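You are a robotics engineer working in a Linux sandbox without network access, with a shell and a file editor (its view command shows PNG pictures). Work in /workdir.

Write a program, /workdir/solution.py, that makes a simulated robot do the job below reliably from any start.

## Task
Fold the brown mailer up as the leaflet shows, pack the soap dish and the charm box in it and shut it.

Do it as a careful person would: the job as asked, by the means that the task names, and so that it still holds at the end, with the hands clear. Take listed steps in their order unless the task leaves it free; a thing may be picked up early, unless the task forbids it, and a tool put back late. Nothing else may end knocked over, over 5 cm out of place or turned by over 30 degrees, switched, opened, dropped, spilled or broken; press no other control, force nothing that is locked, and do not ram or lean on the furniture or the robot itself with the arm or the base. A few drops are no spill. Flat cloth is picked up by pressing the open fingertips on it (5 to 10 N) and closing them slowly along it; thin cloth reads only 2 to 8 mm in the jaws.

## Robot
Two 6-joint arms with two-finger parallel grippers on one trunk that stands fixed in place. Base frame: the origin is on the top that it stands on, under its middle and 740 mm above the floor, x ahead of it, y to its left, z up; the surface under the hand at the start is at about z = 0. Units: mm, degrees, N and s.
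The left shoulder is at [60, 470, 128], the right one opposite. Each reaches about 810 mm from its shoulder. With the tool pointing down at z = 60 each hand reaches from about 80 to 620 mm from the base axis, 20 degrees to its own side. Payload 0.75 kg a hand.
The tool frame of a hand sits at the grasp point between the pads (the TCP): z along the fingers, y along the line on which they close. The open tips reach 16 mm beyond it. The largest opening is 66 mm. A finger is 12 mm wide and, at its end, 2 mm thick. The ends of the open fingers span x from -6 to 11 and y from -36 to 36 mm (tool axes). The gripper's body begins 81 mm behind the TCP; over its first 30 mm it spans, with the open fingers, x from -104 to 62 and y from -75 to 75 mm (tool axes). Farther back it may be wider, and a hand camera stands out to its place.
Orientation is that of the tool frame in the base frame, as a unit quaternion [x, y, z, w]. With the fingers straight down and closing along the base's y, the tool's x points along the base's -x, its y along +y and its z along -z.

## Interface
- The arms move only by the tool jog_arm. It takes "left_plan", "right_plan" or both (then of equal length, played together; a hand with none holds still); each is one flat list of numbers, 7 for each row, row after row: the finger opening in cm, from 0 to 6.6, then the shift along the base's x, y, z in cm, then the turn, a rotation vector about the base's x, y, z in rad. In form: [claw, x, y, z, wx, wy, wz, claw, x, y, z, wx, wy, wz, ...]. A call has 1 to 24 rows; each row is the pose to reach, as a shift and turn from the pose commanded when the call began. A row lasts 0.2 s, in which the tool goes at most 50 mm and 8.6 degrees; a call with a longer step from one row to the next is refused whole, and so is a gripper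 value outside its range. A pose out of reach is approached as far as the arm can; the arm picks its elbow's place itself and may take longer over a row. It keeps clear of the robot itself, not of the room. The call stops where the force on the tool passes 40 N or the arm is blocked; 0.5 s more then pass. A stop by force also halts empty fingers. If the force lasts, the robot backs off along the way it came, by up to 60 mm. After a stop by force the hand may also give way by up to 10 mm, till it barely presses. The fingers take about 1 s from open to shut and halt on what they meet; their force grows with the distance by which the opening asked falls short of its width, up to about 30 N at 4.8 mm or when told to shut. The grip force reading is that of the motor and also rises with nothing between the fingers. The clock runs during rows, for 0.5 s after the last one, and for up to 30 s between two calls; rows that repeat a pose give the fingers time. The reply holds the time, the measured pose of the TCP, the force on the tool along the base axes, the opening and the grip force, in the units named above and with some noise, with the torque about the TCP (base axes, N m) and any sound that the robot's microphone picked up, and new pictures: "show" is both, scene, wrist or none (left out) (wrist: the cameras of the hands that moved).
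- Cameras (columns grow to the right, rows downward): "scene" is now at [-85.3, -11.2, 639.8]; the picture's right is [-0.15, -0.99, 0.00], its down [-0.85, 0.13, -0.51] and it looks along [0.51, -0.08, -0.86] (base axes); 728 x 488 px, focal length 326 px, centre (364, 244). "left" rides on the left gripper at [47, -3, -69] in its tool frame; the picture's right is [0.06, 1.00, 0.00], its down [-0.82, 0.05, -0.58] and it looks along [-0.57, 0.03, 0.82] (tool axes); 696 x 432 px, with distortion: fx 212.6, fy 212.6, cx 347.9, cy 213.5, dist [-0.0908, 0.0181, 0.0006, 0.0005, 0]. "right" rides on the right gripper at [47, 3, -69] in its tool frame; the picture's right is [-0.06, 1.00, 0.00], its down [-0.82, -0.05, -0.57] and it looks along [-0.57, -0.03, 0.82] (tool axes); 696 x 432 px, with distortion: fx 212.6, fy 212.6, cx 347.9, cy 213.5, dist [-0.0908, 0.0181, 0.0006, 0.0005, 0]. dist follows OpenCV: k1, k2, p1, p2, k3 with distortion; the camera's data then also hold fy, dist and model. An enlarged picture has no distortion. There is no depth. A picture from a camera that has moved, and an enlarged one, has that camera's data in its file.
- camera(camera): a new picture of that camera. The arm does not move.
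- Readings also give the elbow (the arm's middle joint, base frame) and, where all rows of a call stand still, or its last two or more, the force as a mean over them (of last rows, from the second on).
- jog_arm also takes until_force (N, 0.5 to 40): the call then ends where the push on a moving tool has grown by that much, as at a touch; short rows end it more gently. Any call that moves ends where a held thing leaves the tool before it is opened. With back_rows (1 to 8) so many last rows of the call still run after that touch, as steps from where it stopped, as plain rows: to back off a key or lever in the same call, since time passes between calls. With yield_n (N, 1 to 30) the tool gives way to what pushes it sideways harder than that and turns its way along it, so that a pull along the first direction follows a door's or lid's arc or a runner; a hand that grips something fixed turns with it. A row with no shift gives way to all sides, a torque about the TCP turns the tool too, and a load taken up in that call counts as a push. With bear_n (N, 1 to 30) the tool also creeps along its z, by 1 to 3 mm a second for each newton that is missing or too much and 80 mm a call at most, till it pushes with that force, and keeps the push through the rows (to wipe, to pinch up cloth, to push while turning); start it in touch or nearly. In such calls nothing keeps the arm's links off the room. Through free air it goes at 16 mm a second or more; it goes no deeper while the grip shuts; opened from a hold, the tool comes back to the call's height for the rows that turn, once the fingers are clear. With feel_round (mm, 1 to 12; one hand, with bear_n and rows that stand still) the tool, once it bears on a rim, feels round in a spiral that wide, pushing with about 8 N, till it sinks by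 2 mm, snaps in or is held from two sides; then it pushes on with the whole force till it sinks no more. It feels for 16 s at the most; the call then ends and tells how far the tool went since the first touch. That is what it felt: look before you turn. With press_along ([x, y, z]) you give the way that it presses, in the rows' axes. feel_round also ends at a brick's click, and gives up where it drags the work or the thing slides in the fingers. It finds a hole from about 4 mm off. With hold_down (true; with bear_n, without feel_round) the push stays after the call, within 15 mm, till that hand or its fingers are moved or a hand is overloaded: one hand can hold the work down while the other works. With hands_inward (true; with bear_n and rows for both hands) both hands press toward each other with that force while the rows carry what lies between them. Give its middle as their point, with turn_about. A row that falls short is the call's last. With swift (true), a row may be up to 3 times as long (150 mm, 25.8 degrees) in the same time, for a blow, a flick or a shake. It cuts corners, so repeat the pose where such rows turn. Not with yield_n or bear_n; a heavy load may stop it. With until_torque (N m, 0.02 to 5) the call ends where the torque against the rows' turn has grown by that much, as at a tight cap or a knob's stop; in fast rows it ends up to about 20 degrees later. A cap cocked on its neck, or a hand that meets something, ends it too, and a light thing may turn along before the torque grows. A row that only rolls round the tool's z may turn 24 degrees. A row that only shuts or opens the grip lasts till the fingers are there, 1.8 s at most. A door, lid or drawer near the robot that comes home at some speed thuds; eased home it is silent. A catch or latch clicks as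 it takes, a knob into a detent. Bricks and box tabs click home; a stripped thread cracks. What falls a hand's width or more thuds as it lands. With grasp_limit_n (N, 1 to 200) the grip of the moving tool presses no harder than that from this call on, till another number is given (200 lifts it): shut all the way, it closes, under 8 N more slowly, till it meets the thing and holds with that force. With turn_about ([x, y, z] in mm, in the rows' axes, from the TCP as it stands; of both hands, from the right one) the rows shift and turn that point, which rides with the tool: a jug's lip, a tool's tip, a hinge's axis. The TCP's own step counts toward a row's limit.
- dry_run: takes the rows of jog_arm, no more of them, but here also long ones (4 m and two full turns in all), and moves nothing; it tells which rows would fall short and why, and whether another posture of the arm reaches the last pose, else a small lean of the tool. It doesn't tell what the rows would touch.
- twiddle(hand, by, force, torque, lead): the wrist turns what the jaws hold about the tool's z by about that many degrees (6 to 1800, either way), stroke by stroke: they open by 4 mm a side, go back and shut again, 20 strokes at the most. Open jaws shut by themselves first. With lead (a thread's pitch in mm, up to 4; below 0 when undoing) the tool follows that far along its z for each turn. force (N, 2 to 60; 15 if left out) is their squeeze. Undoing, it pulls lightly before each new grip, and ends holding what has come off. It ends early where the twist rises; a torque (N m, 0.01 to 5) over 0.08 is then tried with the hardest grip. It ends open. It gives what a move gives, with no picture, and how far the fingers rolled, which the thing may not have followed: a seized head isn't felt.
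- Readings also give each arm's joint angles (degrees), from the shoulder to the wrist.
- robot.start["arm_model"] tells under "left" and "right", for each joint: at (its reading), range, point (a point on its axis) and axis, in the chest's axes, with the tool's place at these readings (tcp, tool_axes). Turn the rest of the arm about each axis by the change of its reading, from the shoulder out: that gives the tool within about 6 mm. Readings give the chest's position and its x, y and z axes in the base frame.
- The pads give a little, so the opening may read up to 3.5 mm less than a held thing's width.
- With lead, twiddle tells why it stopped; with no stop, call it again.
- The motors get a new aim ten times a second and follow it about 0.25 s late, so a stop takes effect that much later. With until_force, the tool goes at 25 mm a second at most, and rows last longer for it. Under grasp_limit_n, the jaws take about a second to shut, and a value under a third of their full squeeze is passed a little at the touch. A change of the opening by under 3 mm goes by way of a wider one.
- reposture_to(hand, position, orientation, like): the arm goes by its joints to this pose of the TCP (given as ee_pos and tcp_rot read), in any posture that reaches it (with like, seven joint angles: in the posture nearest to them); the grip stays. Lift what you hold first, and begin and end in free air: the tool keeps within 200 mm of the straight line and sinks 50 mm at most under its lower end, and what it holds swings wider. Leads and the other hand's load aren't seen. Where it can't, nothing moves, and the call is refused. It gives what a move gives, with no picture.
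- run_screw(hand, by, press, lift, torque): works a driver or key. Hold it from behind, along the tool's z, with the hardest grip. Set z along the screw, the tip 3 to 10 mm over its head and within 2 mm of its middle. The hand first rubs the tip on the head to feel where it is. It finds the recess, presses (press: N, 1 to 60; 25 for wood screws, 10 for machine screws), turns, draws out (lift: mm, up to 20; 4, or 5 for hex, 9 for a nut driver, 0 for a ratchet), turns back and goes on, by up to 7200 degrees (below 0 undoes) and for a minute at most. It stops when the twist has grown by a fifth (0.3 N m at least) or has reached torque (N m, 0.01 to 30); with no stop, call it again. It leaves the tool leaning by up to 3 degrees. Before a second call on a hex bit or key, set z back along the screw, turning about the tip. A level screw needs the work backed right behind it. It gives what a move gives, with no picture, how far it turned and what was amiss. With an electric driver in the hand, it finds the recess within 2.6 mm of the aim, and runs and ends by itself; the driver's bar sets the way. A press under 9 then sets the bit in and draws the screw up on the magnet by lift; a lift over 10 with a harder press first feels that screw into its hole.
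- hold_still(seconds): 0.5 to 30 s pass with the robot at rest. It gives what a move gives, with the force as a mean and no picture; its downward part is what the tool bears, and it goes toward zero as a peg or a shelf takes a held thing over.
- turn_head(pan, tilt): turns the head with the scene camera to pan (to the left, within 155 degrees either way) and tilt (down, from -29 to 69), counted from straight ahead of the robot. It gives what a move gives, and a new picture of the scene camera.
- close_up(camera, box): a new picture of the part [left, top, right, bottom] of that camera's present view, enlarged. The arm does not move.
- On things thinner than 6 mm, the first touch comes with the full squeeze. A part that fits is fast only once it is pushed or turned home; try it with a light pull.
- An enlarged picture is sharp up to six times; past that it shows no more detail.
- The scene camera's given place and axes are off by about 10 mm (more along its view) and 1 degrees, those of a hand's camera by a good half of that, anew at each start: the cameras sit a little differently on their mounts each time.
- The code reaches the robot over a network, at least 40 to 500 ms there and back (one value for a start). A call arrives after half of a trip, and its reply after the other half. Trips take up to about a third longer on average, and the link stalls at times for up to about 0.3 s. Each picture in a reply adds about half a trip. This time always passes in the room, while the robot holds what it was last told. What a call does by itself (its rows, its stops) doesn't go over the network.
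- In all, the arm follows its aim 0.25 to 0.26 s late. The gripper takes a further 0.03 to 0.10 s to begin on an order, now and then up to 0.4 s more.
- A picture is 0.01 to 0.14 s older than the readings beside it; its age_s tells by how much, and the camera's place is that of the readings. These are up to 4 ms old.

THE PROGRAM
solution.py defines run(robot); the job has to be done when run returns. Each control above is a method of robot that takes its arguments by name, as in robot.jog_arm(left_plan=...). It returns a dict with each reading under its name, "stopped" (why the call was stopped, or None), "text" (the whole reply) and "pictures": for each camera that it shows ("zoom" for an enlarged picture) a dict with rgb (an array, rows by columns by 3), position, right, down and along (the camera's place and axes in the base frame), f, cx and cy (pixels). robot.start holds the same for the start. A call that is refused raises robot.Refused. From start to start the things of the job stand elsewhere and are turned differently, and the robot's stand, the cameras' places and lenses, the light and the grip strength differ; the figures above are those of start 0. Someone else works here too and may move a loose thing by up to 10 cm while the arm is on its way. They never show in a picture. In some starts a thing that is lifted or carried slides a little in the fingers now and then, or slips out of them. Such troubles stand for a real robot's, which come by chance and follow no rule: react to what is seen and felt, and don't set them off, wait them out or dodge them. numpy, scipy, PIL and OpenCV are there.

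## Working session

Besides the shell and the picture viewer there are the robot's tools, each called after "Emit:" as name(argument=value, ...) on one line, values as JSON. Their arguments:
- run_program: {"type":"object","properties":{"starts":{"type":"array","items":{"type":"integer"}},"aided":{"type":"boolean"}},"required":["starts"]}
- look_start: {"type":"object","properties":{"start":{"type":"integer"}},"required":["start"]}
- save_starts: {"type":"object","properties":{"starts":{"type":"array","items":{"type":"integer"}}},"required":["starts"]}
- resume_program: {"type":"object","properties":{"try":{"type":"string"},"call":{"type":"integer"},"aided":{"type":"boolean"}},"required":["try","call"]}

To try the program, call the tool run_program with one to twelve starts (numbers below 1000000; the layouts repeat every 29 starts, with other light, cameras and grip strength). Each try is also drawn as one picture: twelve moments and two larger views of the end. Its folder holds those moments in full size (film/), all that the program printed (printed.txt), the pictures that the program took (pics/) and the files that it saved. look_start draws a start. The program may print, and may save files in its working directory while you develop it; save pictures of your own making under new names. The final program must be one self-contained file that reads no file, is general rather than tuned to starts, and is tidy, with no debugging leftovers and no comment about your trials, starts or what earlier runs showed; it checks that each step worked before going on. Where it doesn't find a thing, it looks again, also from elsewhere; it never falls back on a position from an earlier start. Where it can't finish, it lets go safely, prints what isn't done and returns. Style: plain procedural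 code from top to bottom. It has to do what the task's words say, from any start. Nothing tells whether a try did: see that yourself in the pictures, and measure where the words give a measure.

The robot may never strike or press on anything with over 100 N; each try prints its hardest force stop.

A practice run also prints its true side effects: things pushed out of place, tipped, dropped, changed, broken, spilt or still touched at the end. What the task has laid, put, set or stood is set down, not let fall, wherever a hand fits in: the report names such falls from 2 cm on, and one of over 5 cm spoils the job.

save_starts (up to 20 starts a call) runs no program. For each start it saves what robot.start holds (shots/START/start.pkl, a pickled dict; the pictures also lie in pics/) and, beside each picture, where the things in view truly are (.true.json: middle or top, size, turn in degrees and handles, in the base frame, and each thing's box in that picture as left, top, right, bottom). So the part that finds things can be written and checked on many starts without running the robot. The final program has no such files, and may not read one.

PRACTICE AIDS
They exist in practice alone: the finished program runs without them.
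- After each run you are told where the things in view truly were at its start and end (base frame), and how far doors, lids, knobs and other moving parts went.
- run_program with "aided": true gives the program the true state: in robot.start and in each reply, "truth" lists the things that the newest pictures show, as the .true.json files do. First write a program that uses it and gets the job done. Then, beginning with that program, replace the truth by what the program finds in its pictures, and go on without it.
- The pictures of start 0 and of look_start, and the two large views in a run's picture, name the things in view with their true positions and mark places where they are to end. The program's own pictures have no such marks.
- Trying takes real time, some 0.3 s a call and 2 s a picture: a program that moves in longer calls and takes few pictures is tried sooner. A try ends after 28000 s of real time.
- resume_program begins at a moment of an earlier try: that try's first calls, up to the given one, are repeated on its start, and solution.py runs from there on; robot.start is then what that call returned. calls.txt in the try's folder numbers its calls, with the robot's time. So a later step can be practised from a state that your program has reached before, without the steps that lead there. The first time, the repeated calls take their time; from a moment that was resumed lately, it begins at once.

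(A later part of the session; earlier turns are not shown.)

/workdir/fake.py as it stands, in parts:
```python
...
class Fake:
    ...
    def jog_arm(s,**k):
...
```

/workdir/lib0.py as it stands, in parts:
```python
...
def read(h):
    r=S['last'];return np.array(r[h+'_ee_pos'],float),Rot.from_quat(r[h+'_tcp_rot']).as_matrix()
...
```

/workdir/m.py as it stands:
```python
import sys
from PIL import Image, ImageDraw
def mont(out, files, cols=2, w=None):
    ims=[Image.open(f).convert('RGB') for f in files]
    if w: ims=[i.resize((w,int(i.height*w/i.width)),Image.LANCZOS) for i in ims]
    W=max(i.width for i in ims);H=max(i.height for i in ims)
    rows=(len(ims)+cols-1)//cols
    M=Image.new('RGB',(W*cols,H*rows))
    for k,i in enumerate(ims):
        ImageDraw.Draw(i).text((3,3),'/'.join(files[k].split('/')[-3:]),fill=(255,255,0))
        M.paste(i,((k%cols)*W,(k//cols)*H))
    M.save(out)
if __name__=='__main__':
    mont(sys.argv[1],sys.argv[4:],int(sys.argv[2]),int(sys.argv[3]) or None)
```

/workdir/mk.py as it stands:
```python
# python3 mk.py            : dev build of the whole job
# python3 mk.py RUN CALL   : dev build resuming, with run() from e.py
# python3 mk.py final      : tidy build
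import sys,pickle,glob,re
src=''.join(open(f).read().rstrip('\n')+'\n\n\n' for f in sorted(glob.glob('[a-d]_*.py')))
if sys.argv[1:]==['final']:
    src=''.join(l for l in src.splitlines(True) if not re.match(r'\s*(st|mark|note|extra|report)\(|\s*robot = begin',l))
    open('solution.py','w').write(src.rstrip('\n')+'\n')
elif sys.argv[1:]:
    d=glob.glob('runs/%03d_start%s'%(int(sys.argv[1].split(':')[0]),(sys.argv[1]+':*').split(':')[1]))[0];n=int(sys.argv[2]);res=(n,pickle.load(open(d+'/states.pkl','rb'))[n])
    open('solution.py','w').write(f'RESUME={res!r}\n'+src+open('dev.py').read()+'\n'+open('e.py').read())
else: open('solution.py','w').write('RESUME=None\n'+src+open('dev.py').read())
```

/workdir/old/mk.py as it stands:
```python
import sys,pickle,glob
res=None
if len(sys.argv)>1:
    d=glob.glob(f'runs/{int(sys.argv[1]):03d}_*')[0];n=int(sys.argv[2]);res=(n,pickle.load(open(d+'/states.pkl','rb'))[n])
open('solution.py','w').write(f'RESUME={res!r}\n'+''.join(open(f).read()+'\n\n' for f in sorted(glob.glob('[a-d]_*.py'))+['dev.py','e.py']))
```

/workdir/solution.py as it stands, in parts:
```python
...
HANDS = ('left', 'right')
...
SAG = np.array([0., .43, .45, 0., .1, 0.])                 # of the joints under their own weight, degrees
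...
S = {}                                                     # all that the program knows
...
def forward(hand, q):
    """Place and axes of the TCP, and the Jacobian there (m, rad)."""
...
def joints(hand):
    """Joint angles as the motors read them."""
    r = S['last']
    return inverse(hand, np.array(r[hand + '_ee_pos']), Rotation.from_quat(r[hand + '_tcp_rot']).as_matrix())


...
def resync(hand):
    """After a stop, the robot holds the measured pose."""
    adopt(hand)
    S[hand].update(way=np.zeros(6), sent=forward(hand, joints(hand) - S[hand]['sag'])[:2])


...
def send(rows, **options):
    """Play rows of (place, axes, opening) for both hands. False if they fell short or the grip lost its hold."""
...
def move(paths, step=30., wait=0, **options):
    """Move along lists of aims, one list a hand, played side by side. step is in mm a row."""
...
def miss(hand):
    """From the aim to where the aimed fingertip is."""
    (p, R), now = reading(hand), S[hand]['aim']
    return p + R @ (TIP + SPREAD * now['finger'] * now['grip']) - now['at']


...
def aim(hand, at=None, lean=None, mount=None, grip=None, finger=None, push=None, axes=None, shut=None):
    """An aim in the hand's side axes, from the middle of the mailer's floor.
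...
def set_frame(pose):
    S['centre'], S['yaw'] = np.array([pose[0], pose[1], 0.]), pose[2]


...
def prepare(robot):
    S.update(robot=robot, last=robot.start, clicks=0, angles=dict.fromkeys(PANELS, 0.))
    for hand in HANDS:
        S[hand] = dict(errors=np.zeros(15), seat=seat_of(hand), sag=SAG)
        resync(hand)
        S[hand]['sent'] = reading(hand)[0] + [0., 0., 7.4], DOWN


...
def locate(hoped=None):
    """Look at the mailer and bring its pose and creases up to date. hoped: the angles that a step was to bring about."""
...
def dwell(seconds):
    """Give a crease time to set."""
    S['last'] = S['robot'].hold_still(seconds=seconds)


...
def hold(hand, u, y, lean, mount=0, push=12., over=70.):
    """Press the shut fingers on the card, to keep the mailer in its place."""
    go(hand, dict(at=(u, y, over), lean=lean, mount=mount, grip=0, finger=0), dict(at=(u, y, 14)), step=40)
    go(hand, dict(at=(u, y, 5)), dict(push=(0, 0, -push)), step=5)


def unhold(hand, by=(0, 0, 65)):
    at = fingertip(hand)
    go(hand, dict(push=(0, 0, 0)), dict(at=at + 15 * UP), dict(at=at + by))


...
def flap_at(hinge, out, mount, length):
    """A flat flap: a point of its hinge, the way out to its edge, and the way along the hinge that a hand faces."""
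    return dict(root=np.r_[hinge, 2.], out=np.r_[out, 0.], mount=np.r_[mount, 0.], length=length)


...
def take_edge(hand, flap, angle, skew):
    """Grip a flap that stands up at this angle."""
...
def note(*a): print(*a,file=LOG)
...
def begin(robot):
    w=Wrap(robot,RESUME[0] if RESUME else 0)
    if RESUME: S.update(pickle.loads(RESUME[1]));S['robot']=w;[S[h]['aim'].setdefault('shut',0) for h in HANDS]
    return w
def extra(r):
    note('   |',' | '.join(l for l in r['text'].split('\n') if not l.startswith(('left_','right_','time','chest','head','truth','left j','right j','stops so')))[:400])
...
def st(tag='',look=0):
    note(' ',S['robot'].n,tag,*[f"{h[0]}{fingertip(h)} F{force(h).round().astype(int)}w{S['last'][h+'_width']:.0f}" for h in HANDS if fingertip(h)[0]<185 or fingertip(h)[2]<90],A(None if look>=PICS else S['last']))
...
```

```bash
cd /workdir && ls runs/084_start11/film runs/084_start11/pics | tail -22 | tr '\n' ' '; tail -8 runs/084_start11/calls.txt; cat runs/084_start11/printed.txt; head -8 runs/084_start12/log.txt | cut -c1-400; grep -h " under " runs/084_start12/log.txt | cut -c1-100; f=$(ls runs/084_start11/pics/*.png | tail -4); python3 m.py v/a.png 2 1400 $f
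```

```text
076_right.json 076_right.png 083_scene.json 083_scene.png 084_left.json 084_left.png 085_right.json 085_right.png 128_scene.json 128_scene.png 129_left.json 129_left.png 130_right.json 130_right.png 131_scene.json 131_scene.png 133_left.json 133_left.png 135_scene.json 135_scene.png 138_scene.json 138_scene.png 107 227.0 s camera
108 231.6 s jog_arm
109 231.8 s camera
110 234.2 s jog_arm
111 234.5 s camera
112 236.8 s jog_arm
113 238.8 s jog_arm
114 239.0 s camera
The job is not done: a hand was stopped.
[193.2 -41.   57.4] {'left': (array([ 0.3, -0.3, -0.1, -0.8, -0.8,  0.6, -0.7, -2.8, -3.2,  0.1, -1.1,  3.6,  0. ,  0.6, -0.1]), np.float64(0.9651416122004357)), 'right': (array([ 0.2,  0.2,  0.2, -1.2, -0.3,  0.2, -0.2,  0.6,  1.8,  2.4,  1.4,  5.3, -0.5, -0.2,  0.2]), np.float64(0.9505562422744128))}
MARK 21 surveyed t 29.6 05:14:25
edge 368.0
   seen charm box [ 277.3 -265.1  170.5] [ 278.8 -264.4  170.4]
  29 drag r[ 144.1 -192.4   19.3] F[ 1  1 15]w0  [(191, -39, 2, 57.0, 0)]
MARK 33 room t 56.2 05:14:51
  35 down l[130.7  -5.2   2.5] F[3 0 9]w0 r[126.8 -10.2   4.7] F[ 7  0 16]w0  [(191, -39, 2, 57.0, 0)]
  36 slid l[133.8 -11.9   2.6] F[ 0 -1  3]w0 r[125.1  -7.8   4.4] F[ 3  7 12]w0  [(318, 0, 2, 87.0, 0)]
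  106 under l[118.6 180.9   1.4] F[1 1 0]w60 r[ 38.2 -48.9  71.4] F[-2 -1  0]w2 Z=12 fw=89 lfe=-7 rf
  223 under l[202.5  -9.2   1. ] F[1 1 0]w60 r[ 38.  -51.9  58.2] F[-2  0  0]w2 Z=111 bw=79 fw=87 lb
  269 under l[ 34.9 -51.3  57.3] F[-1 -1 -1]w2 r[209.  -12.1   2.9] F[12  3 12]w60 bw=87 fw=87 lbe=7
HITCH fold_side_wall a finger did not get under a flap
  302 under l[ 38.3 -52.6  51.5] F[-2  0 -1]w2 r[202.3  -9.3   3.4] F[2 2 0]w60 bw=87 fw=89 lbe=72 l
```

View /workdir/v/a.png

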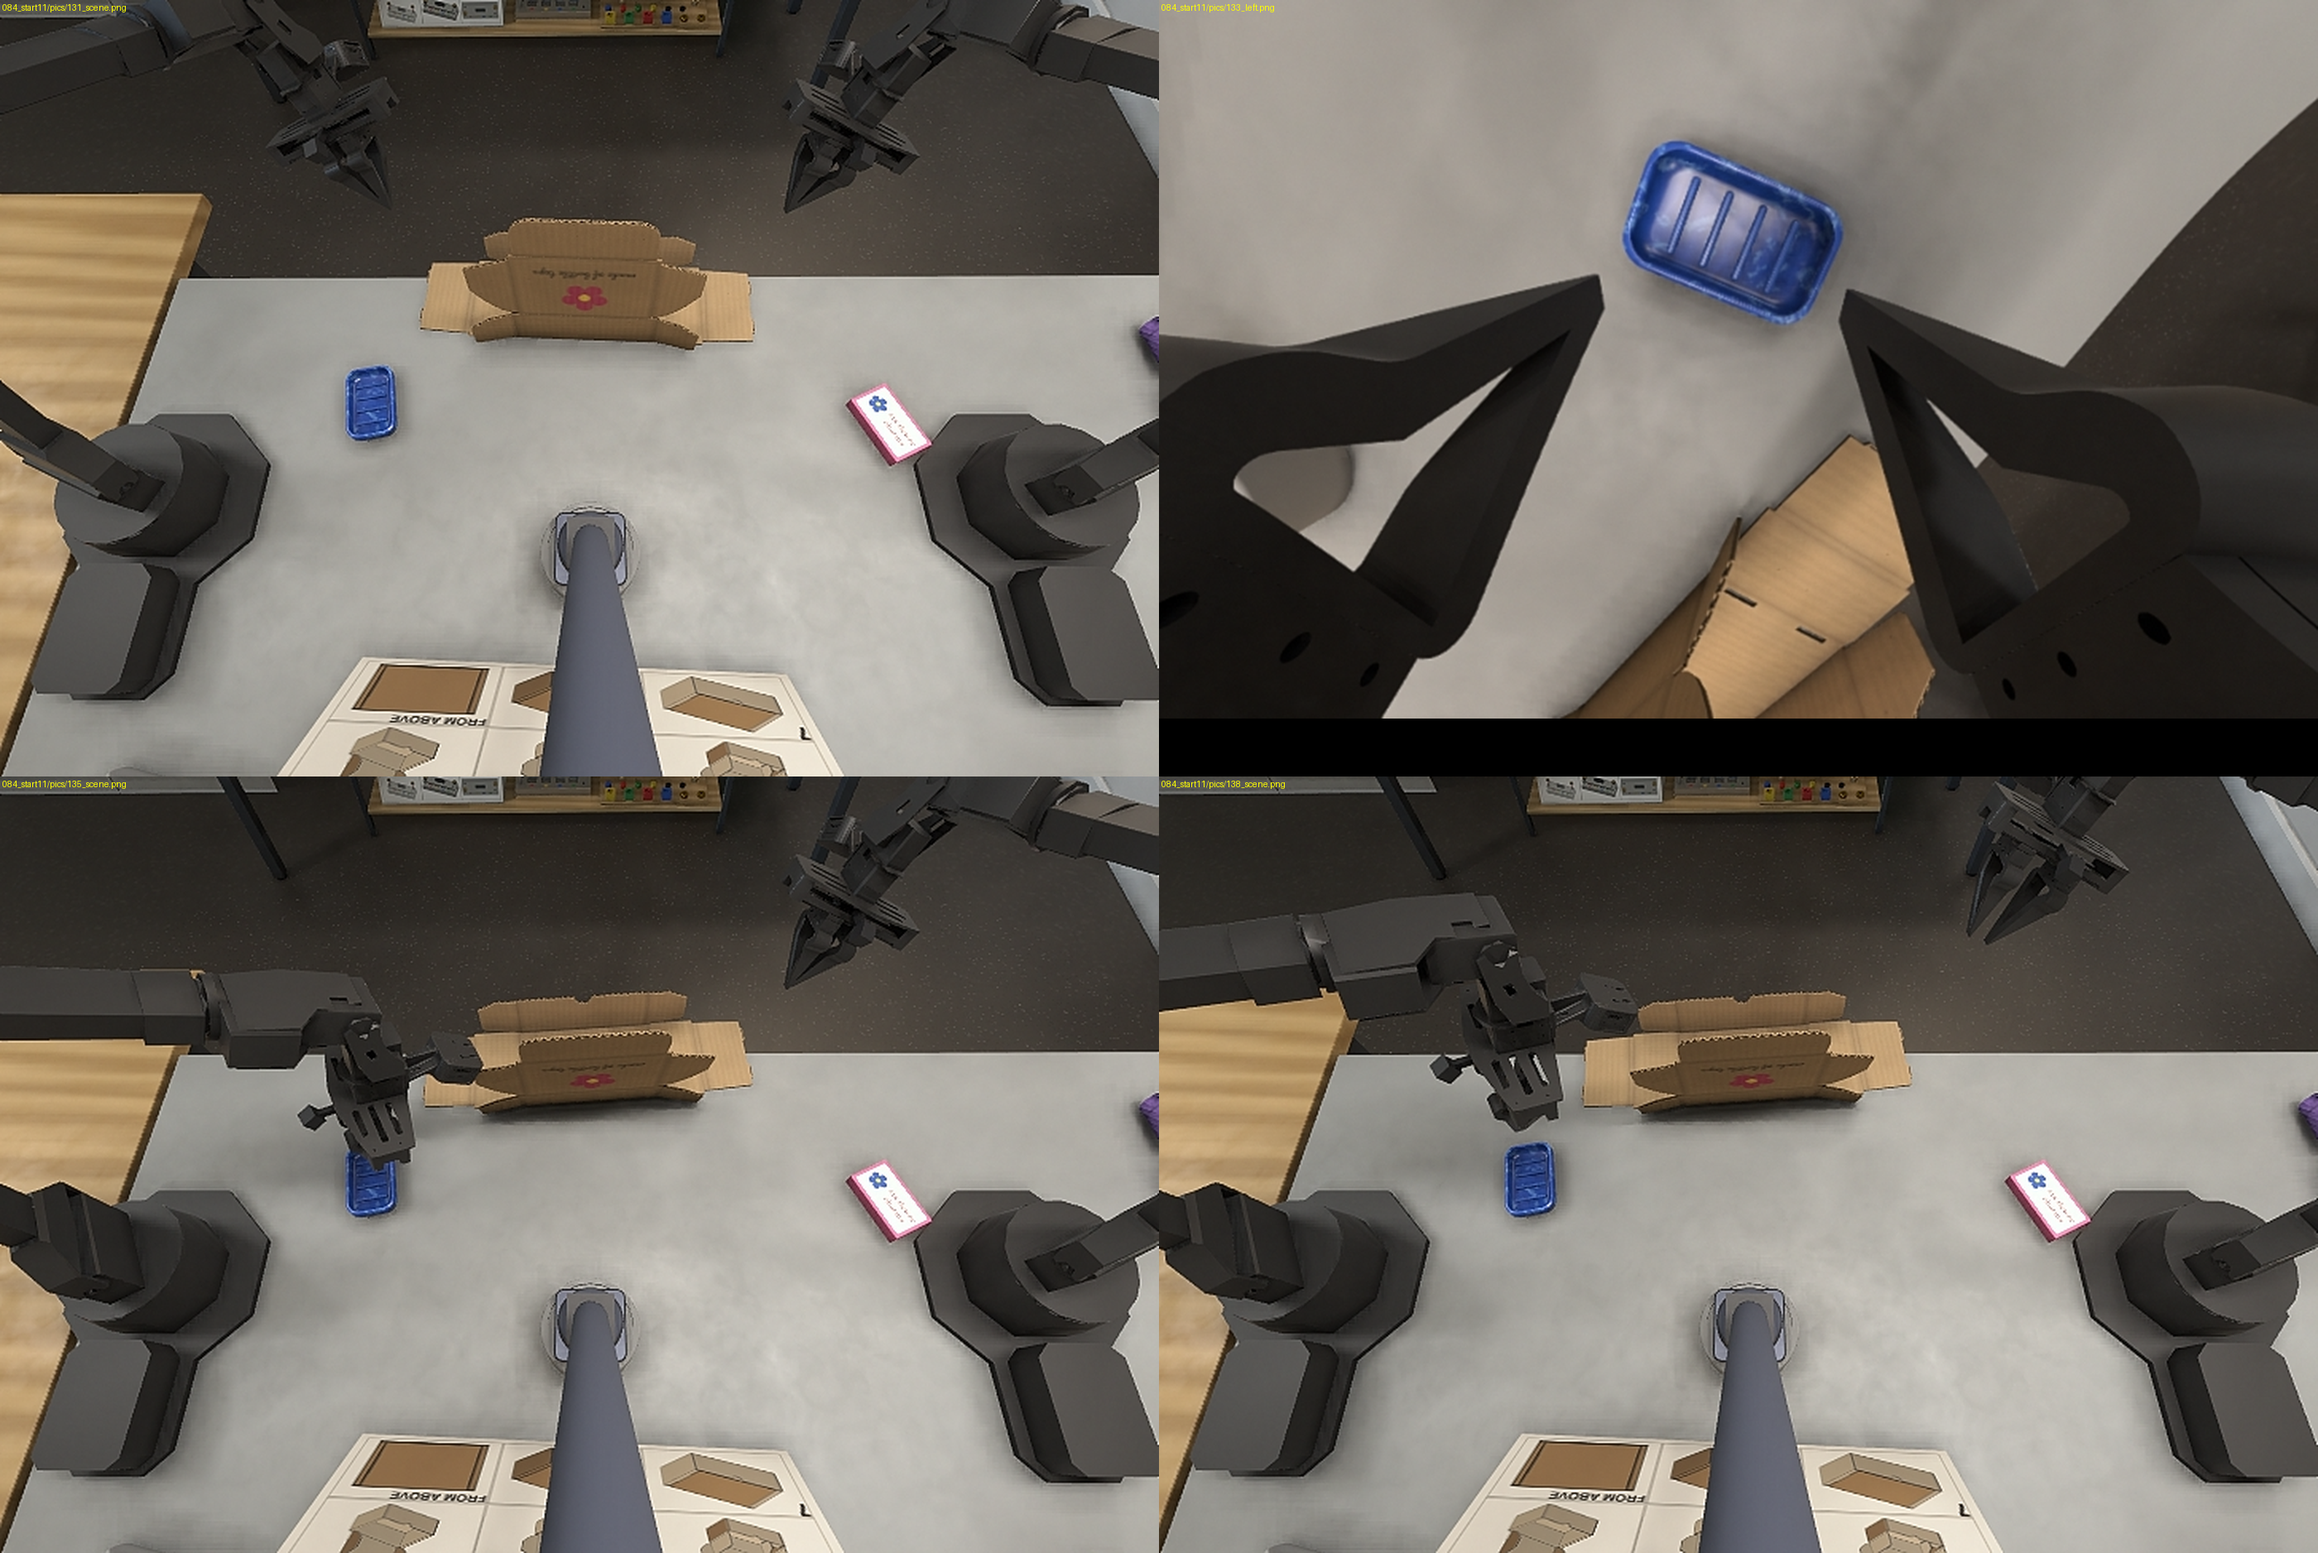

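```bash
cd /workdir && cat > e.py <<'E'
def probe(tag):
    move({h:[aim(h,(200,-45,160),(24,-14),-90,0,0,(0,0,0))] for h in HANDS},step=30,wait=1)
    move({h:[aim(h,(225,-45,125))] for h in HANDS},step=10,wait=3)
    note('probe',tag,[miss(h) for h in HANDS],[ (joints(h)-S[h]['q']).round(2).tolist() for h in HANDS])
def run(robot):
    robot=begin(robot)
    wall=flap_at((48,-56.5),(0,-1),(-1,0),59.5)
    for both,step in ((True,10),(False,10),(False,3),(True,3)):
        for h in HANDS: S[h]['sag']=SAG
        probe('before')
        hold('left',30,15,(25,24),push=14)
        take_edge('right',wall,S['angles']['front'],-12)
        for h in HANDS: S[h]['sag']=SAG
        S['last']=robot.jog_arm(right_plan=[0,0,0,0,0,0,0]*3,grasp_limit_n=3)
        st('held')
        old={h:S[h]['sent'] for h in HANDS}
        n=24 if step==3 else 8
        plan={'right_plan':[v for i in range(1,n+1) for v in (0,0,0,i*step/10,0,0,0)]}
        if both: plan['left_plan']=[0]*7*n
        before={h:np.array(S['last'][h+'_ee_pos']) for h in HANDS}
        S['last']=robot.jog_arm(**plan);extra(S['last']);st('stopped')
        note([ (np.array(S['last'][h+'_ee_pos'])-before[h], old[h][0]-before[h]) for h in HANDS])
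        r1=S['last'];dwell(1);note('creep',[np.array(S['last'][h+'_ee_pos'])-r1[h+'_ee_pos'] for h in HANDS]);st('dwelt')
        S['last']=robot.jog_arm(right_plan=[0,0,0,0,0,0,0],grasp_limit_n=200)
        note('zero row',[np.array(S['last'][h+'_ee_pos'])-r1[h+'_ee_pos'] for h in HANDS])
        for h in HANDS:
            if h=='right' or both:
                resync(h);S[h]['sent']=np.array(r1[h+'_ee_pos']),Rotation.from_quat(r1[h+'_tcp_rot']).as_matrix()
        unhold('left')
        probe('after both=%s'%both)
        locate()
E
python3 mk.py 84:11 62 && python3 -c "import ast;ast.parse(open('solution.py').read())"
```

```text
(no output)
```

Emit:
resume_program(try="084_start11", call=62, aided=true)

```text
start 11: the program ran to its end; ended at 296 s after 82 calls; force stops 0; side effects: none; picture: runs/085_start11/film.png
truly, at the start (base frame, mm): brown mailer middle [165.0, -61.0, 2.0], turned 62.0 degrees; soap dish middle [177.0, 260.0, 9.0], turned 11.0 degrees; brown mailer inside top [161.0, -59.0, 3.0], turned 62.0 degrees; charm box middle [150.0, -346.0, 9.0], turned -155.0 degrees; brown mailer right front ear middle [291.0, -3.0, 2.0], turned to -0.0 degrees (shut 90.0, open 0.0); brown mailer right inner wall middle [250.0, 102.0, 2.0], turned to 0.0 degrees (shut 90.0, open 0.0); brown mailer right wall top middle [235.0, 73.0, 2.0], turned to 0.0 degrees (shut 90.0, open 0.0); brown mailer right outer wall middle [220.0, 44.0, 2.0], turned to -0.0 degrees (shut 90.0, open 0.0); brown mailer front wall middle [241.0, -100.0, 2.0], turned to 0.0 degrees (shut 90.0, open 0.0); brown mailer right back ear middle [141.0, 76.0, 2.0], turned to 0.0 degrees (shut 90.0, open 0.0); brown mailer back wall middle [89.0, -21.0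, 2.0], turned to -0.0 degrees (shut 90.0, open 0.0); brown mailer right lid wing middle [59.0, 106.0, 2.0], turned to 0.0 degrees (shut 90.0, open 0.0); brown mailer left front ear middle [189.0, -197.0, 2.0], turned to -0.0 degrees (shut 90.0, open 0.0); brown mailer left outer wall middle [110.0, -165.0, 2.0], turned to -0.0 degrees (shut 90.0, open 0.0); brown mailer lid middle [14.0, 19.0, 2.0], turned to -0.0 degrees (shut 90.0, open 0.0); brown mailer left back ear middle [39.0, -119.0, 2.0], turned to 0.0 degrees (shut 90.0, open 0.0)
truly, at the end (base frame, mm): brown mailer middle [304.0, 6.0, 2.0], turned 79.0 degrees; soap dish middle [177.0, 260.0, 9.0], turned 11.0 degrees; brown mailer inside top [300.0, 6.0, 3.0], turned 79.0 degrees; charm box middle [150.0, -346.0, 9.0], turned -155.0 degrees; brown mailer right inner wall middle [340.0, 185.0, 3.0], turned to -0.0 degrees (shut 90.0, open 0.0); brown mailer left inner wall middle [267.0, -174.0, 2.0], turned to -0.0 degrees (shut 90.0, open 0.0); brown mailer left front ear middle [342.0, -114.0, 29.0], turned to -6.6 degrees (shut 90.0, open 0.0); brown mailer right front ear middle [385.0, 101.0, 29.0], turned to -6.7 degrees (shut 90.0, open 0.0); brown mailer right wall top middle [333.0, 153.0, 2.0], turned to 0.3 degrees (shut 90.0, open 0.0); brown mailer left wall top middle [274.0, -142.0, 2.0], turned to 0.4 degrees (shut 90.0, open 0.0); brown mailer right outer wall middle [327.0, 121.0, 2.0], turned to 0.5 degrees (shut 90.0, open 0.0); brown mailer left outer wall middle [280.0, -110.0, 2.0], turned to 0.0 degrees (shut 90.0, open 0.0); brown mailer right back ear middle [242.0, 130.0, 2.0], turned to 0.6 degrees (shut 90.0, open 0.0); brown mailer left back ear middle [199.0, -85.0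, 2.0], turned to 0.1 degrees (shut 90.0, open 0.0); brown mailer front wall middle [361.0, -6.0, 31.0], turned to 85.9 degrees (shut 90.0, open 0.0); brown mailer right lid wing middle [155.0, 136.0, 2.0], turned to 0.4 degrees (shut 90.0, open 0.0)
truly, parts that move: brown mailer right front ear turns from 90 (shut) to 0 (open) degrees: -0 at the start, -18.3 to -0 on the way, -6.7 at the end; brown mailer right inner wall turns from 90 (shut) to 0 (open) degrees: 0 at the start, 0 to 0 on the way, -0 at the end; brown mailer right wall top turns from 90 (shut) to 0 (open) degrees: 0 at the start, 0 to 0.3 on the way, 0.3 at the end; brown mailer right outer wall turns from 90 (shut) to 0 (open) degrees: -0 at the start, -0 to 0.7 on the way, 0.5 at the end; brown mailer front wall turns from 90 (shut) to 0 (open) degrees: 0 at the start, 0 to 144.7 on the way, 85.9 at the end; brown mailer right back ear turns from 90 (shut) to 0 (open) degrees: 0 at the start, 0 to 0.6 on the way, 0.6 at the end; brown mailer back wall turns from 90 (shut) to 0 (open) degrees: -0 at the start, -0 to 0.1 on the way, 0 at the end; brown mailer right lid wing turns from 90 (shut) to 0 (open) degrees: 0 at the start, 0 to 0.5 on the way, 0.4 at the end
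```

```bash
cd /workdir && cut -c1-260 runs/085_start11/log.txt | sed -E 's/array//g; s/ +/ /g'
```

```text
probe before [([ 0.2, 0.6, -0.8]), ([-0.4, -0.7, -3.8])] [[-0.0, 0.21, -0.18, 0.22, 0.22, 0.06], [0.16, 0.39, 0.09, -0.46, -0.11, 0.1]]
 72 grip l[31.2 17. 5.7] F[-3 -3 16]w0 r[ 48.8 -59.9 40.6] F[1 0 5]w2 Z=2 fw=85 lfe=-7 rfe=-7 [(321, 8, 2, 88.0, 0)]
 73 held l[31.2 17. 5.7] F[-3 -1 16]w0 r[ 48.7 -59.7 40.5] F[0 0 1]w2 Z=2 fw=86 lfe=-7 rfe=-7 [(321, 8, 2, 88.0, 0)]
 | stopped in row 8 (right hand): the held thing left the tool; the commanded pose is now the measured one
 74 stopped l[30.1 19.2 6.1] F[1 0 2]w0 r[ 48.8 -57.1 83.1] F[-2 -1 0]w0 Z=2 fw=86 lfe=-7 rfe=-7 [(318, 6, 2, 86.0, 0)]
[(([-2.2, -1. , 0.3]), ([ -4.5, 12.8, -22.7])), (([-1.4, 0.1, 42.6]), ([1.1, 3.2, 7.5]))]
creep [([-0.1, 0. , 0.1]), ([-0.1, -0.4, -0.7])]
 75 dwelt l[30.1 19.3 6.1] F[ 1 -1 2]w0 r[ 49.2 -57. 82.4] F[-1 -1 0]w0 Z=2 fw=86 lfe=-7 rfe=-7 [(318, 6, 2, 86.0, 0)]
zero row [([-0.1, 0. , 0.1]), ([-0.2, -0.4, -0.8])]
probe after both=True [([ 2.5, -2. , 1.8]), ([-0. , -0. , 3.4])] [[-0.64, 0.36, -1.26, 1.1, 0.39, -1.77], [0.58, -0.24, -0.77, -1.32, 0.59, 1.24]]
 loc [318. 6.7 85.5] [-3.5 -0.4 -1.8] [4 1 2] front=87 back=-2 | fw=86 lfe=-7 rfe=-7 [(318, 7, 2, 86.0, 0)]
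probe before [([ 2.8, -2.4, 5.3]), ([-0. , 0.3, 5.4])] [[-0.65, -0.03, -1.43, 1.1, 0.48, -1.96], [0.59, -0.4, -0.96, -1.26, 0.81, 1.03]]
 92 grip l[30.9 16.2 5.8] F[-3 -2 13]w0 r[ 48.7 -58.3 35.1] F[ 0 -1 5]w2 Z=2 fw=87 lfe=-7 rfe=-7 [(318, 7, 2, 86.0, 0)]
 93 held l[30.9 16.2 5.8] F[-4 -3 13]w0 r[ 48.7 -58.2 35.1] F[-1 -2 3]w3 Z=2 fw=87 lfe=-7 rfe=-7 [(318, 7, 2, 86.0, 0)]
 | stopped in row 8 (right hand): the held thing left the tool; the commanded pose is now the measured one
 94 stopped l[29.6 19.1 6.3] F[1 0 2]w0 r[ 48.3 -55.4 87.5] F[-1 -1 0]w0 Z=2 fw=86 lfe=-7 rfe=-7 [(313, 6, 2, 83.0, 0)]
[(([-2.9, -1. , 0.5]), ([ -5.4, 13.6, -23. ])), (([-1.3, 0.6, 52.4]), ([-2.4, 3.6, -1.9]))]
creep [([0. , 0.1, 0.1]), ([-0.1, -0.1, -0.5])]
 95 dwelt l[29.7 19.2 6.4] F[0 0 1]w0 r[ 48.4 -55.3 87. ] F[ 1 -1 0]w0 Z=2 fw=86 lfe=-7 rfe=-7 [(313, 6, 2, 83.0, 0)]
zero row [([0. , 0.1, 0.1]), ([-0.3, -0.3, -0.8])]
probe after both=False [([ 5.8, -17.5, 20.3]), ([-0.1, 0.7, 3.8])] [[-3.63, -0.45, -4.71, 3.69, 0.57, -6.68], [0.56, -0.27, -0.74, -1.04, 0.55, 0.92]]
 anchor left [ 5.8 -17.4 20.3]
 loc [313.2 6.8 83.1] [-4.8 0.1 -2.4] [5 2 2] front=87 back=-3 | fw=86 lfe=-7 rfe=-7 [(313, 6, 2, 83.0, 0)]
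probe before [([-0.4, 0.8, 8.3]), ([-0.4, 0.4, 4. ])] [[-0.04, -1.11, -0.19, 0.26, 0.37, -0.28], [0.76, -0.3, -0.88, -1.49, 0.69, 1.54]]
 112 grip l[35.4 21. 5.7] F[-3 -1 12]w0 r[ 48.4 -57.5 34. ] F[ 0 -2 5]w2 Z=2 fw=88 lfe=-7 rfe=-7 [(313, 7, 2, 83.0, 0)]
 113 held l[35.5 21. 5.7] F[-2 0 13]w0 r[ 48.4 -57.7 33.9] F[0 0 5]w3 Z=2 fw=87 lfe=-7 rfe=-7 [(313, 7, 2, 83.0, 0)]
 | stopped in row 21 (right hand): the held thing left the tool; the commanded pose is now the measured one
 114 stopped l[34.2 23.7 5.9] F[1 1 3]w0 r[ 49.5 -54.4 75.3] F[-2 0 1]w0 Z=2 fw=86 lfe=-7 rfe=-7 [(308, 6, 2, 81.0, 0)]
[(([-2.7, -1. , 0.2]), ([ -2.1, 8.9, -23.4])), (([-2.1, -0.7, 41.3]), ([-2.4, 3.3, 0.3]))]
creep [([0. , 0. , 0.2]), ([-0.1, -0.3, -0.5])]
 115 dwelt l[34.2 23.6 6.1] F[1 0 0]w0 r[ 49.8 -54.4 74.7] F[-2 0 2]w0 Z=2 fw=86 lfe=-7 rfe=-7 [(308, 6, 2, 81.0, 0)]
zero row [([0. , 0. , 0.2]), ([-0.1, -0.4, -0.6])]
probe after both=False [([ 2.1, -12.5, 21.5]), ([0.5, 0.6, 7.8])] [[-2.55, -1.28, -3.33, 2.34, 0.81, -4.76], [0.69, -0.63, -1.22, -1.5, 0.95, 1.53]]
 anchor left [ 2.1 -12.4 21.5]
 anchor right [0.4 0.5 7.8]
 loc [308.2 7.1 80.5] [-5. 0.3 -2.5] [5 2 2] front=87 back=-2 | fw=86 lfe=-7 rfe=-7 [(308, 6, 2, 81.0, 0)]
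probe before [([0.3, 0.7, 5.9]), ([-0.3, 0.1, -1. ])] [[0.02, -0.99, 0.14, 0.17, -0.19, 0.11], [0.23, 0.03, 0.04, -0.37, -0.17, 0.56]]
 133 grip l[34.8 19.6 5.8] F[-3 -2 13]w0 r[ 48.6 -58.5 38.9] F[2 0 3]w2 Z=2 fw=87 lfe=-7 rfe=-7 [(308, 7, 2, 81.0, 0)]
 134 held l[34.8 19.7 5.8] F[-2 -2 13]w0 r[ 48.5 -58.6 38.9] F[1 0 4]w3 Z=2 fw=87 lfe=-7 rfe=-7 [(308, 7, 2, 81.0, 0)]
 | stopped in row 19 (right hand): the held thing left the tool; the commanded pose is now the measured one
 135 stopped l[33.4 22. 5.9] F[0 2 2]w0 r[ 50.3 -56.1 72.9] F[-1 -1 -1]w0 Z=2 fw=86 lfe=-7 rfe=-7 [(304, 6, 2, 79.0, 0)]
[(([-2.4, -1. , 0.1]), ([ -4.1, 10. , -23.8])), (([-1.5, -1.4, 34. ]), ([-0.3, 3.1, 4.9]))]
creep [([ 0. , -0.1, 0.1]), ([-0.5, -0.5, -0.3])]
 136 dwelt l[33.2 21.9 6. ] F[2 0 1]w0 r[ 50.9 -55.7 72.6] F[0 0 0]w0 Z=2 fw=86 lfe=-7 rfe=-7 [(304, 6, 2, 79.0, 0)]
zero row [([ 0. , -0.1, 0.2]), ([-0.6, -0.6, -0.1])]
probe after both=True [([ 1.9, -2.5, 1.7]), ([1.2, 0.9, 7.2])] [[-0.77, 0.3, -1.23, 1.21, 0.34, -1.37], [0.77, -0.63, -1.15, -1.6, 0.61, 1.76]]
 anchor right [1.1 0.7 7.1]
 loc [303.3 6.5 78.3] [-4.8 -0.7 -2.3] [5 1 2] front=86 back=-2 | fw=86 lfe=-7 rfe=-7 [(304, 6, 2, 79.0, 0)]
```

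```bash
cd /workdir && cat > e.py <<'E'
def probe(tag):
    out=[]
    for start in ((170,-15,185),(270,-75,70)):
        move({h:[aim(h,start,(24,-14),-90,0,0,(0,0,0))] for h in HANDS},step=30,wait=1)
        move({h:[aim(h,(225,-45,125))] for h in HANDS},step=20,wait=3)
        out.append([miss(h) for h in HANDS]+[joints(h)-S[h]['q'] for h in HANDS])
    note('probe',tag,'mean',*[(a+b)/2 for a,b in zip(*out)],'half',*[(a-b)/2 for a,b in zip(*out)])
def repost(h):
    p,R=S[h]['sent']
    r=S['last']=S['robot'].reposture_to(hand=h,position=p.tolist(),orientation=Rotation.from_matrix(R).as_quat().tolist(),like=S['last'][h+'_joint angles'])
    extra(r);note('   reposture',h,np.array(r[h+'_ee_pos'])-p,r['time'])
def run(robot):
    robot=begin(robot)
    for h in HANDS: S[h]['sag']=SAG
    probe('before');probe('before')
    for h in HANDS: repost(h)
    probe('after')
    for k,d in enumerate(((5,5,8),(-5,-8,-10),(0,0,0))):
        for h in HANDS:
            S['last']=robot.jog_arm(**{h+'_plan':[0,*(np.array(d)/10).tolist(),.02*k,0,0]})
            repost(h)
        probe('after')
E
python3 mk.py 84:11 62
```

```text
(no output)
```

Emit:
resume_program(try="084_start11", call=62)

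```text
start 11: the program ran to its end; ended at 183 s after 38 calls; force stops 0; side effects: none; picture: runs/086_start11/film.png
truly, at the start (base frame, mm): brown mailer middle [165.0, -61.0, 2.0], turned 62.0 degrees; soap dish middle [177.0, 260.0, 9.0], turned 11.0 degrees; brown mailer inside top [161.0, -59.0, 3.0], turned 62.0 degrees; charm box middle [150.0, -346.0, 9.0], turned -155.0 degrees; brown mailer right front ear middle [291.0, -3.0, 2.0], turned to -0.0 degrees (shut 90.0, open 0.0); brown mailer right inner wall middle [250.0, 102.0, 2.0], turned to 0.0 degrees (shut 90.0, open 0.0); brown mailer right wall top middle [235.0, 73.0, 2.0], turned to 0.0 degrees (shut 90.0, open 0.0); brown mailer right outer wall middle [220.0, 44.0, 2.0], turned to -0.0 degrees (shut 90.0, open 0.0); brown mailer front wall middle [241.0, -100.0, 2.0], turned to 0.0 degrees (shut 90.0, open 0.0); brown mailer right back ear middle [141.0, 76.0, 2.0], turned to 0.0 degrees (shut 90.0, open 0.0); brown mailer back wall middle [89.0, -21.0, 2.0], turned to -0.0 degrees (shut 90.0, open 0.0); brown mailer right lid wing middle [59.0, 106.0, 2.0], turned to 0.0 degrees (shut 90.0, open 0.0); brown mailer left front ear middle [189.0, -197.0, 2.0], turned to -0.0 degrees (shut 90.0, open 0.0); brown mailer left outer wall middle [110.0, -165.0, 2.0], turned to -0.0 degrees (shut 90.0, open 0.0); brown mailer lid middle [14.0, 19.0, 2.0], turned to -0.0 degrees (shut 90.0, open 0.0); brown mailer left back ear middle [39.0, -119.0, 2.0], turned to 0.0 degrees (shut 90.0, open 0.0)
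truly, at the end (base frame, mm): brown mailer middle [321.0, 8.0, 2.0], turned 88.0 degrees; soap dish middle [177.0, 260.0, 9.0], turned 11.0 degrees; brown mailer inside top [317.0, 8.0, 3.0], turned 88.0 degrees; charm box middle [150.0, -346.0, 9.0], turned -155.0 degrees; brown mailer right inner wall middle [329.0, 190.0, 3.0], turned to -0.0 degrees (shut 90.0, open 0.0); brown mailer left inner wall middle [314.0, -175.0, 2.0], turned to 0.0 degrees (shut 90.0, open 0.0); brown mailer right front ear middle [387.0, 114.0, 29.0], turned to -6.8 degrees (shut 90.0, open 0.0); brown mailer right wall top middle [328.0, 158.0, 2.0], turned to 0.3 degrees (shut 90.0, open 0.0); brown mailer left front ear middle [378.0, -105.0, 29.0], turned to -6.8 degrees (shut 90.0, open 0.0); brown mailer left wall top middle [315.0, -143.0, 2.0], turned to 0.5 degrees (shut 90.0, open 0.0); brown mailer right outer wall middle [326.0, 125.0, 2.0], turned to 0.7 degrees (shut 90.0, open 0.0); brown mailer left outer wall middle [316.0, -110.0, 2.0], turned to 0.0 degrees (shut 90.0, open 0.0); brown mailer right back ear middle [241.0, 121.0, 2.0], turned to 0.6 degrees (shut 90.0, open 0.0); brown mailer left back ear middle [232.0, -99.0, 2.0], turned to 0.1 degrees (shut 90.0, open 0.0); brown mailer front wall middle [380.0, 5.0, 31.0], turned to 86.0 degrees (shut 90.0, open 0.0); brown mailer right lid wing middle [154.0, 113.0, 2.0], turned to 0.5 degrees (shut 90.0, open 0.0)
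truly, parts that move: brown mailer right front ear turns from 90 (shut) to 0 (open) degrees: -0 at the start, -6.8 to -0 on the way, -6.8 at the end; brown mailer right inner wall turns from 90 (shut) to 0 (open) degrees: 0 at the start, 0 to 0 on the way, -0 at the end; brown mailer right wall top turns from 90 (shut) to 0 (open) degrees: 0 at the start, 0 to 0.3 on the way, 0.3 at the end; brown mailer right outer wall turns from 90 (shut) to 0 (open) degrees: -0 at the start, -0 to 0.7 on the way, 0.7 at the end; brown mailer front wall turns from 90 (shut) to 0 (open) degrees: 0 at the start, 0 to 86 on the way, 86 at the end; brown mailer right back ear turns from 90 (shut) to 0 (open) degrees: 0 at the start, 0 to 0.6 on the way, 0.6 at the end; brown mailer back wall turns from 90 (shut) to 0 (open) degrees: -0 at the start, -0 to -0 on the way, -0 at the end; brown mailer right lid wing turns from 90 (shut) to 0 (open) degrees: 0 at the start, 0 to 0.5 on the way, 0.5 at the end
```

```bash
cd /workdir && cut -c1-260 runs/086_start11/log.txt | sed -E 's/array//g; s/ +/ /g'
```

```text
probe before mean [0.4 0.5 0.4] [-0.9 -0.8 -5.6] [-0. 0.1 -0.3 0.2 0.3 0.2] [ 0.1 0.5 0.4 -0.3 -0.3 -0.2] half [ 0.3 0.6 -0.1] [-0.3 0. -0.1] [ 0.1 -0.2 0.3 0.1 -0.3 0.2] [-0. -0.2 0.3 0.1 -0.3 -0.2]
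probe before mean [ 0.2 1.9 -0.3] [-0.9 -0.9 -5.1] [ 0.2 0.1 -0.1 0.1 0.4 0.3] [ 0.1 0.3 0.4 -0.3 -0.4 -0.1] half [0.4 1.2 0.1] [0.6 0.5 0.3] [ 0.2 -0.2 0.2 -0.1 -0.2 0.1] [ 0. 0.1 -0.1 0.1 -0. -0.2]
 | 
 reposture left [ -0.4 3.5 -11.4] 139.0
 | 
 reposture right [ -3.2 -3.9 -13.8] 139.9
probe after mean [ 0.2 1. -4.3] [-0.1 -1. -3.6] [ 0.1 0.5 0.2 0.1 -0.1 0.2] [ 0. 0.2 0.3 -0.2 -0.4 0.1] half [0.8 0.1 0.4] [ 0.1 -0. 0.3] [ 0.1 -0.1 0.1 -0.1 -0.2 0. ] [-0. -0.1 0. 0. -0.1 -0.1]
 | 
 reposture left [ 1. 2.3 -9.9] 149.6
 | 
 reposture right [ 0.4 -0.8 -8.9] 151.6
probe after mean [-0.9 0.3 -4.4] [-0.8 -1. -4.5] [-0. 0.4 0.3 0. -0.1 -0. ] [ 0. 0.4 0.3 -0.2 -0.2 0. ] half [0.4 0.4 0.7] [-0.5 -0.7 -0.5] [ 0.1 -0.2 0.2 -0. -0.3 0.1] [-0.1 -0.2 0.3 0. -0.2 -0.3]
 | 
 reposture left [ -4.5 1.7 -15.7] 161.3
 | 
 reposture right [-2.2 -4.6 -7.7] 163.3
probe after mean [ 0. 0.4 -3.9] [-0.1 -0.9 -3.5] [ 0. 0.4 0.1 0.1 -0.2 0. ] [ 0. 0.4 0.1 -0.3 -0.1 0.2] half [0.6 0.5 0.7] [-0.2 -0.1 0.7] [ 0.1 -0.1 0. -0. -0.1 0.1] [ 0.1 -0.3 0.2 -0.1 -0.3 -0. ]
 | 
 reposture left [ -0.9 -0.4 -10.4] 173.0
 | 
 reposture right [ -2. -3.9 -11.9] 175.0
probe after mean [ 0.4 -0.3 -4. ] [ 0.1 -0.7 -4. ] [-0.1 0.6 -0. 0.1 -0.1 -0.2] [ 0. 0.4 0.2 -0.2 -0.3 0.1] half [1.3 0.8 1. ] [0.6 0.2 0.5] [ 0.2 -0.1 -0.1 -0. -0.1 -0. ] [ 0. -0.1 0. 0. -0.2 -0.1]
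```

```bash
cd /workdir && cat > x_sag.py <<'E'
def run(robot):
    robot=begin(robot);prepare(robot);set_frame((235.,0.,90.));data=[]
    s0={h:S[h]['sent'] for h in HANDS}
    for h in HANDS:
        p,R=S[h]['sent']
        S['last']=robot.reposture_to(hand=h,position=p.tolist(),orientation=Rotation.from_matrix(R).as_quat().tolist(),like=S['last'][h+'_joint angles'])
        note(h,robot.start[h+'_ee_pos'],S['last'][h+'_ee_pos'])
    for at,lean,mount in (((225,-45,125),(24,-14),-90),((220,-10,70),(38,-8),-90),((120,-10,70),(25,0),-90),((95,-60,70),(10,-14),-90),((110,-140,70),(20,-10),0),((130,120,80),(35,0),0),((115,100,130),(25,5),-90),((90,60,180),(25,0),0),((290,100,70),(-15,-10),-50),((100,0,90),(-8,-14),-90)):
        move({h:[aim(h,at,lean,mount,0,0)] for h in HANDS},step=40)
        for sg in (1,-1):
            rows={h:[(*forward(h,S[h]['q']+sg*f*np.array([2.5,-2.5,2.5,2.5,2.5,2.5]))[:2],0.) for f in (.5,1,1,1,.66,.33,0,0)] for h in HANDS}
            send(rows)
            for h in HANDS: data.append((h,sg,S[h]['q'].copy(),joints(h)-S[h]['q']))
    pickle.dump(data,open('sag.pkl','wb'))
E
python3 mk.py && cat x_sag.py >> solution.py
```

```text
(no output)
```

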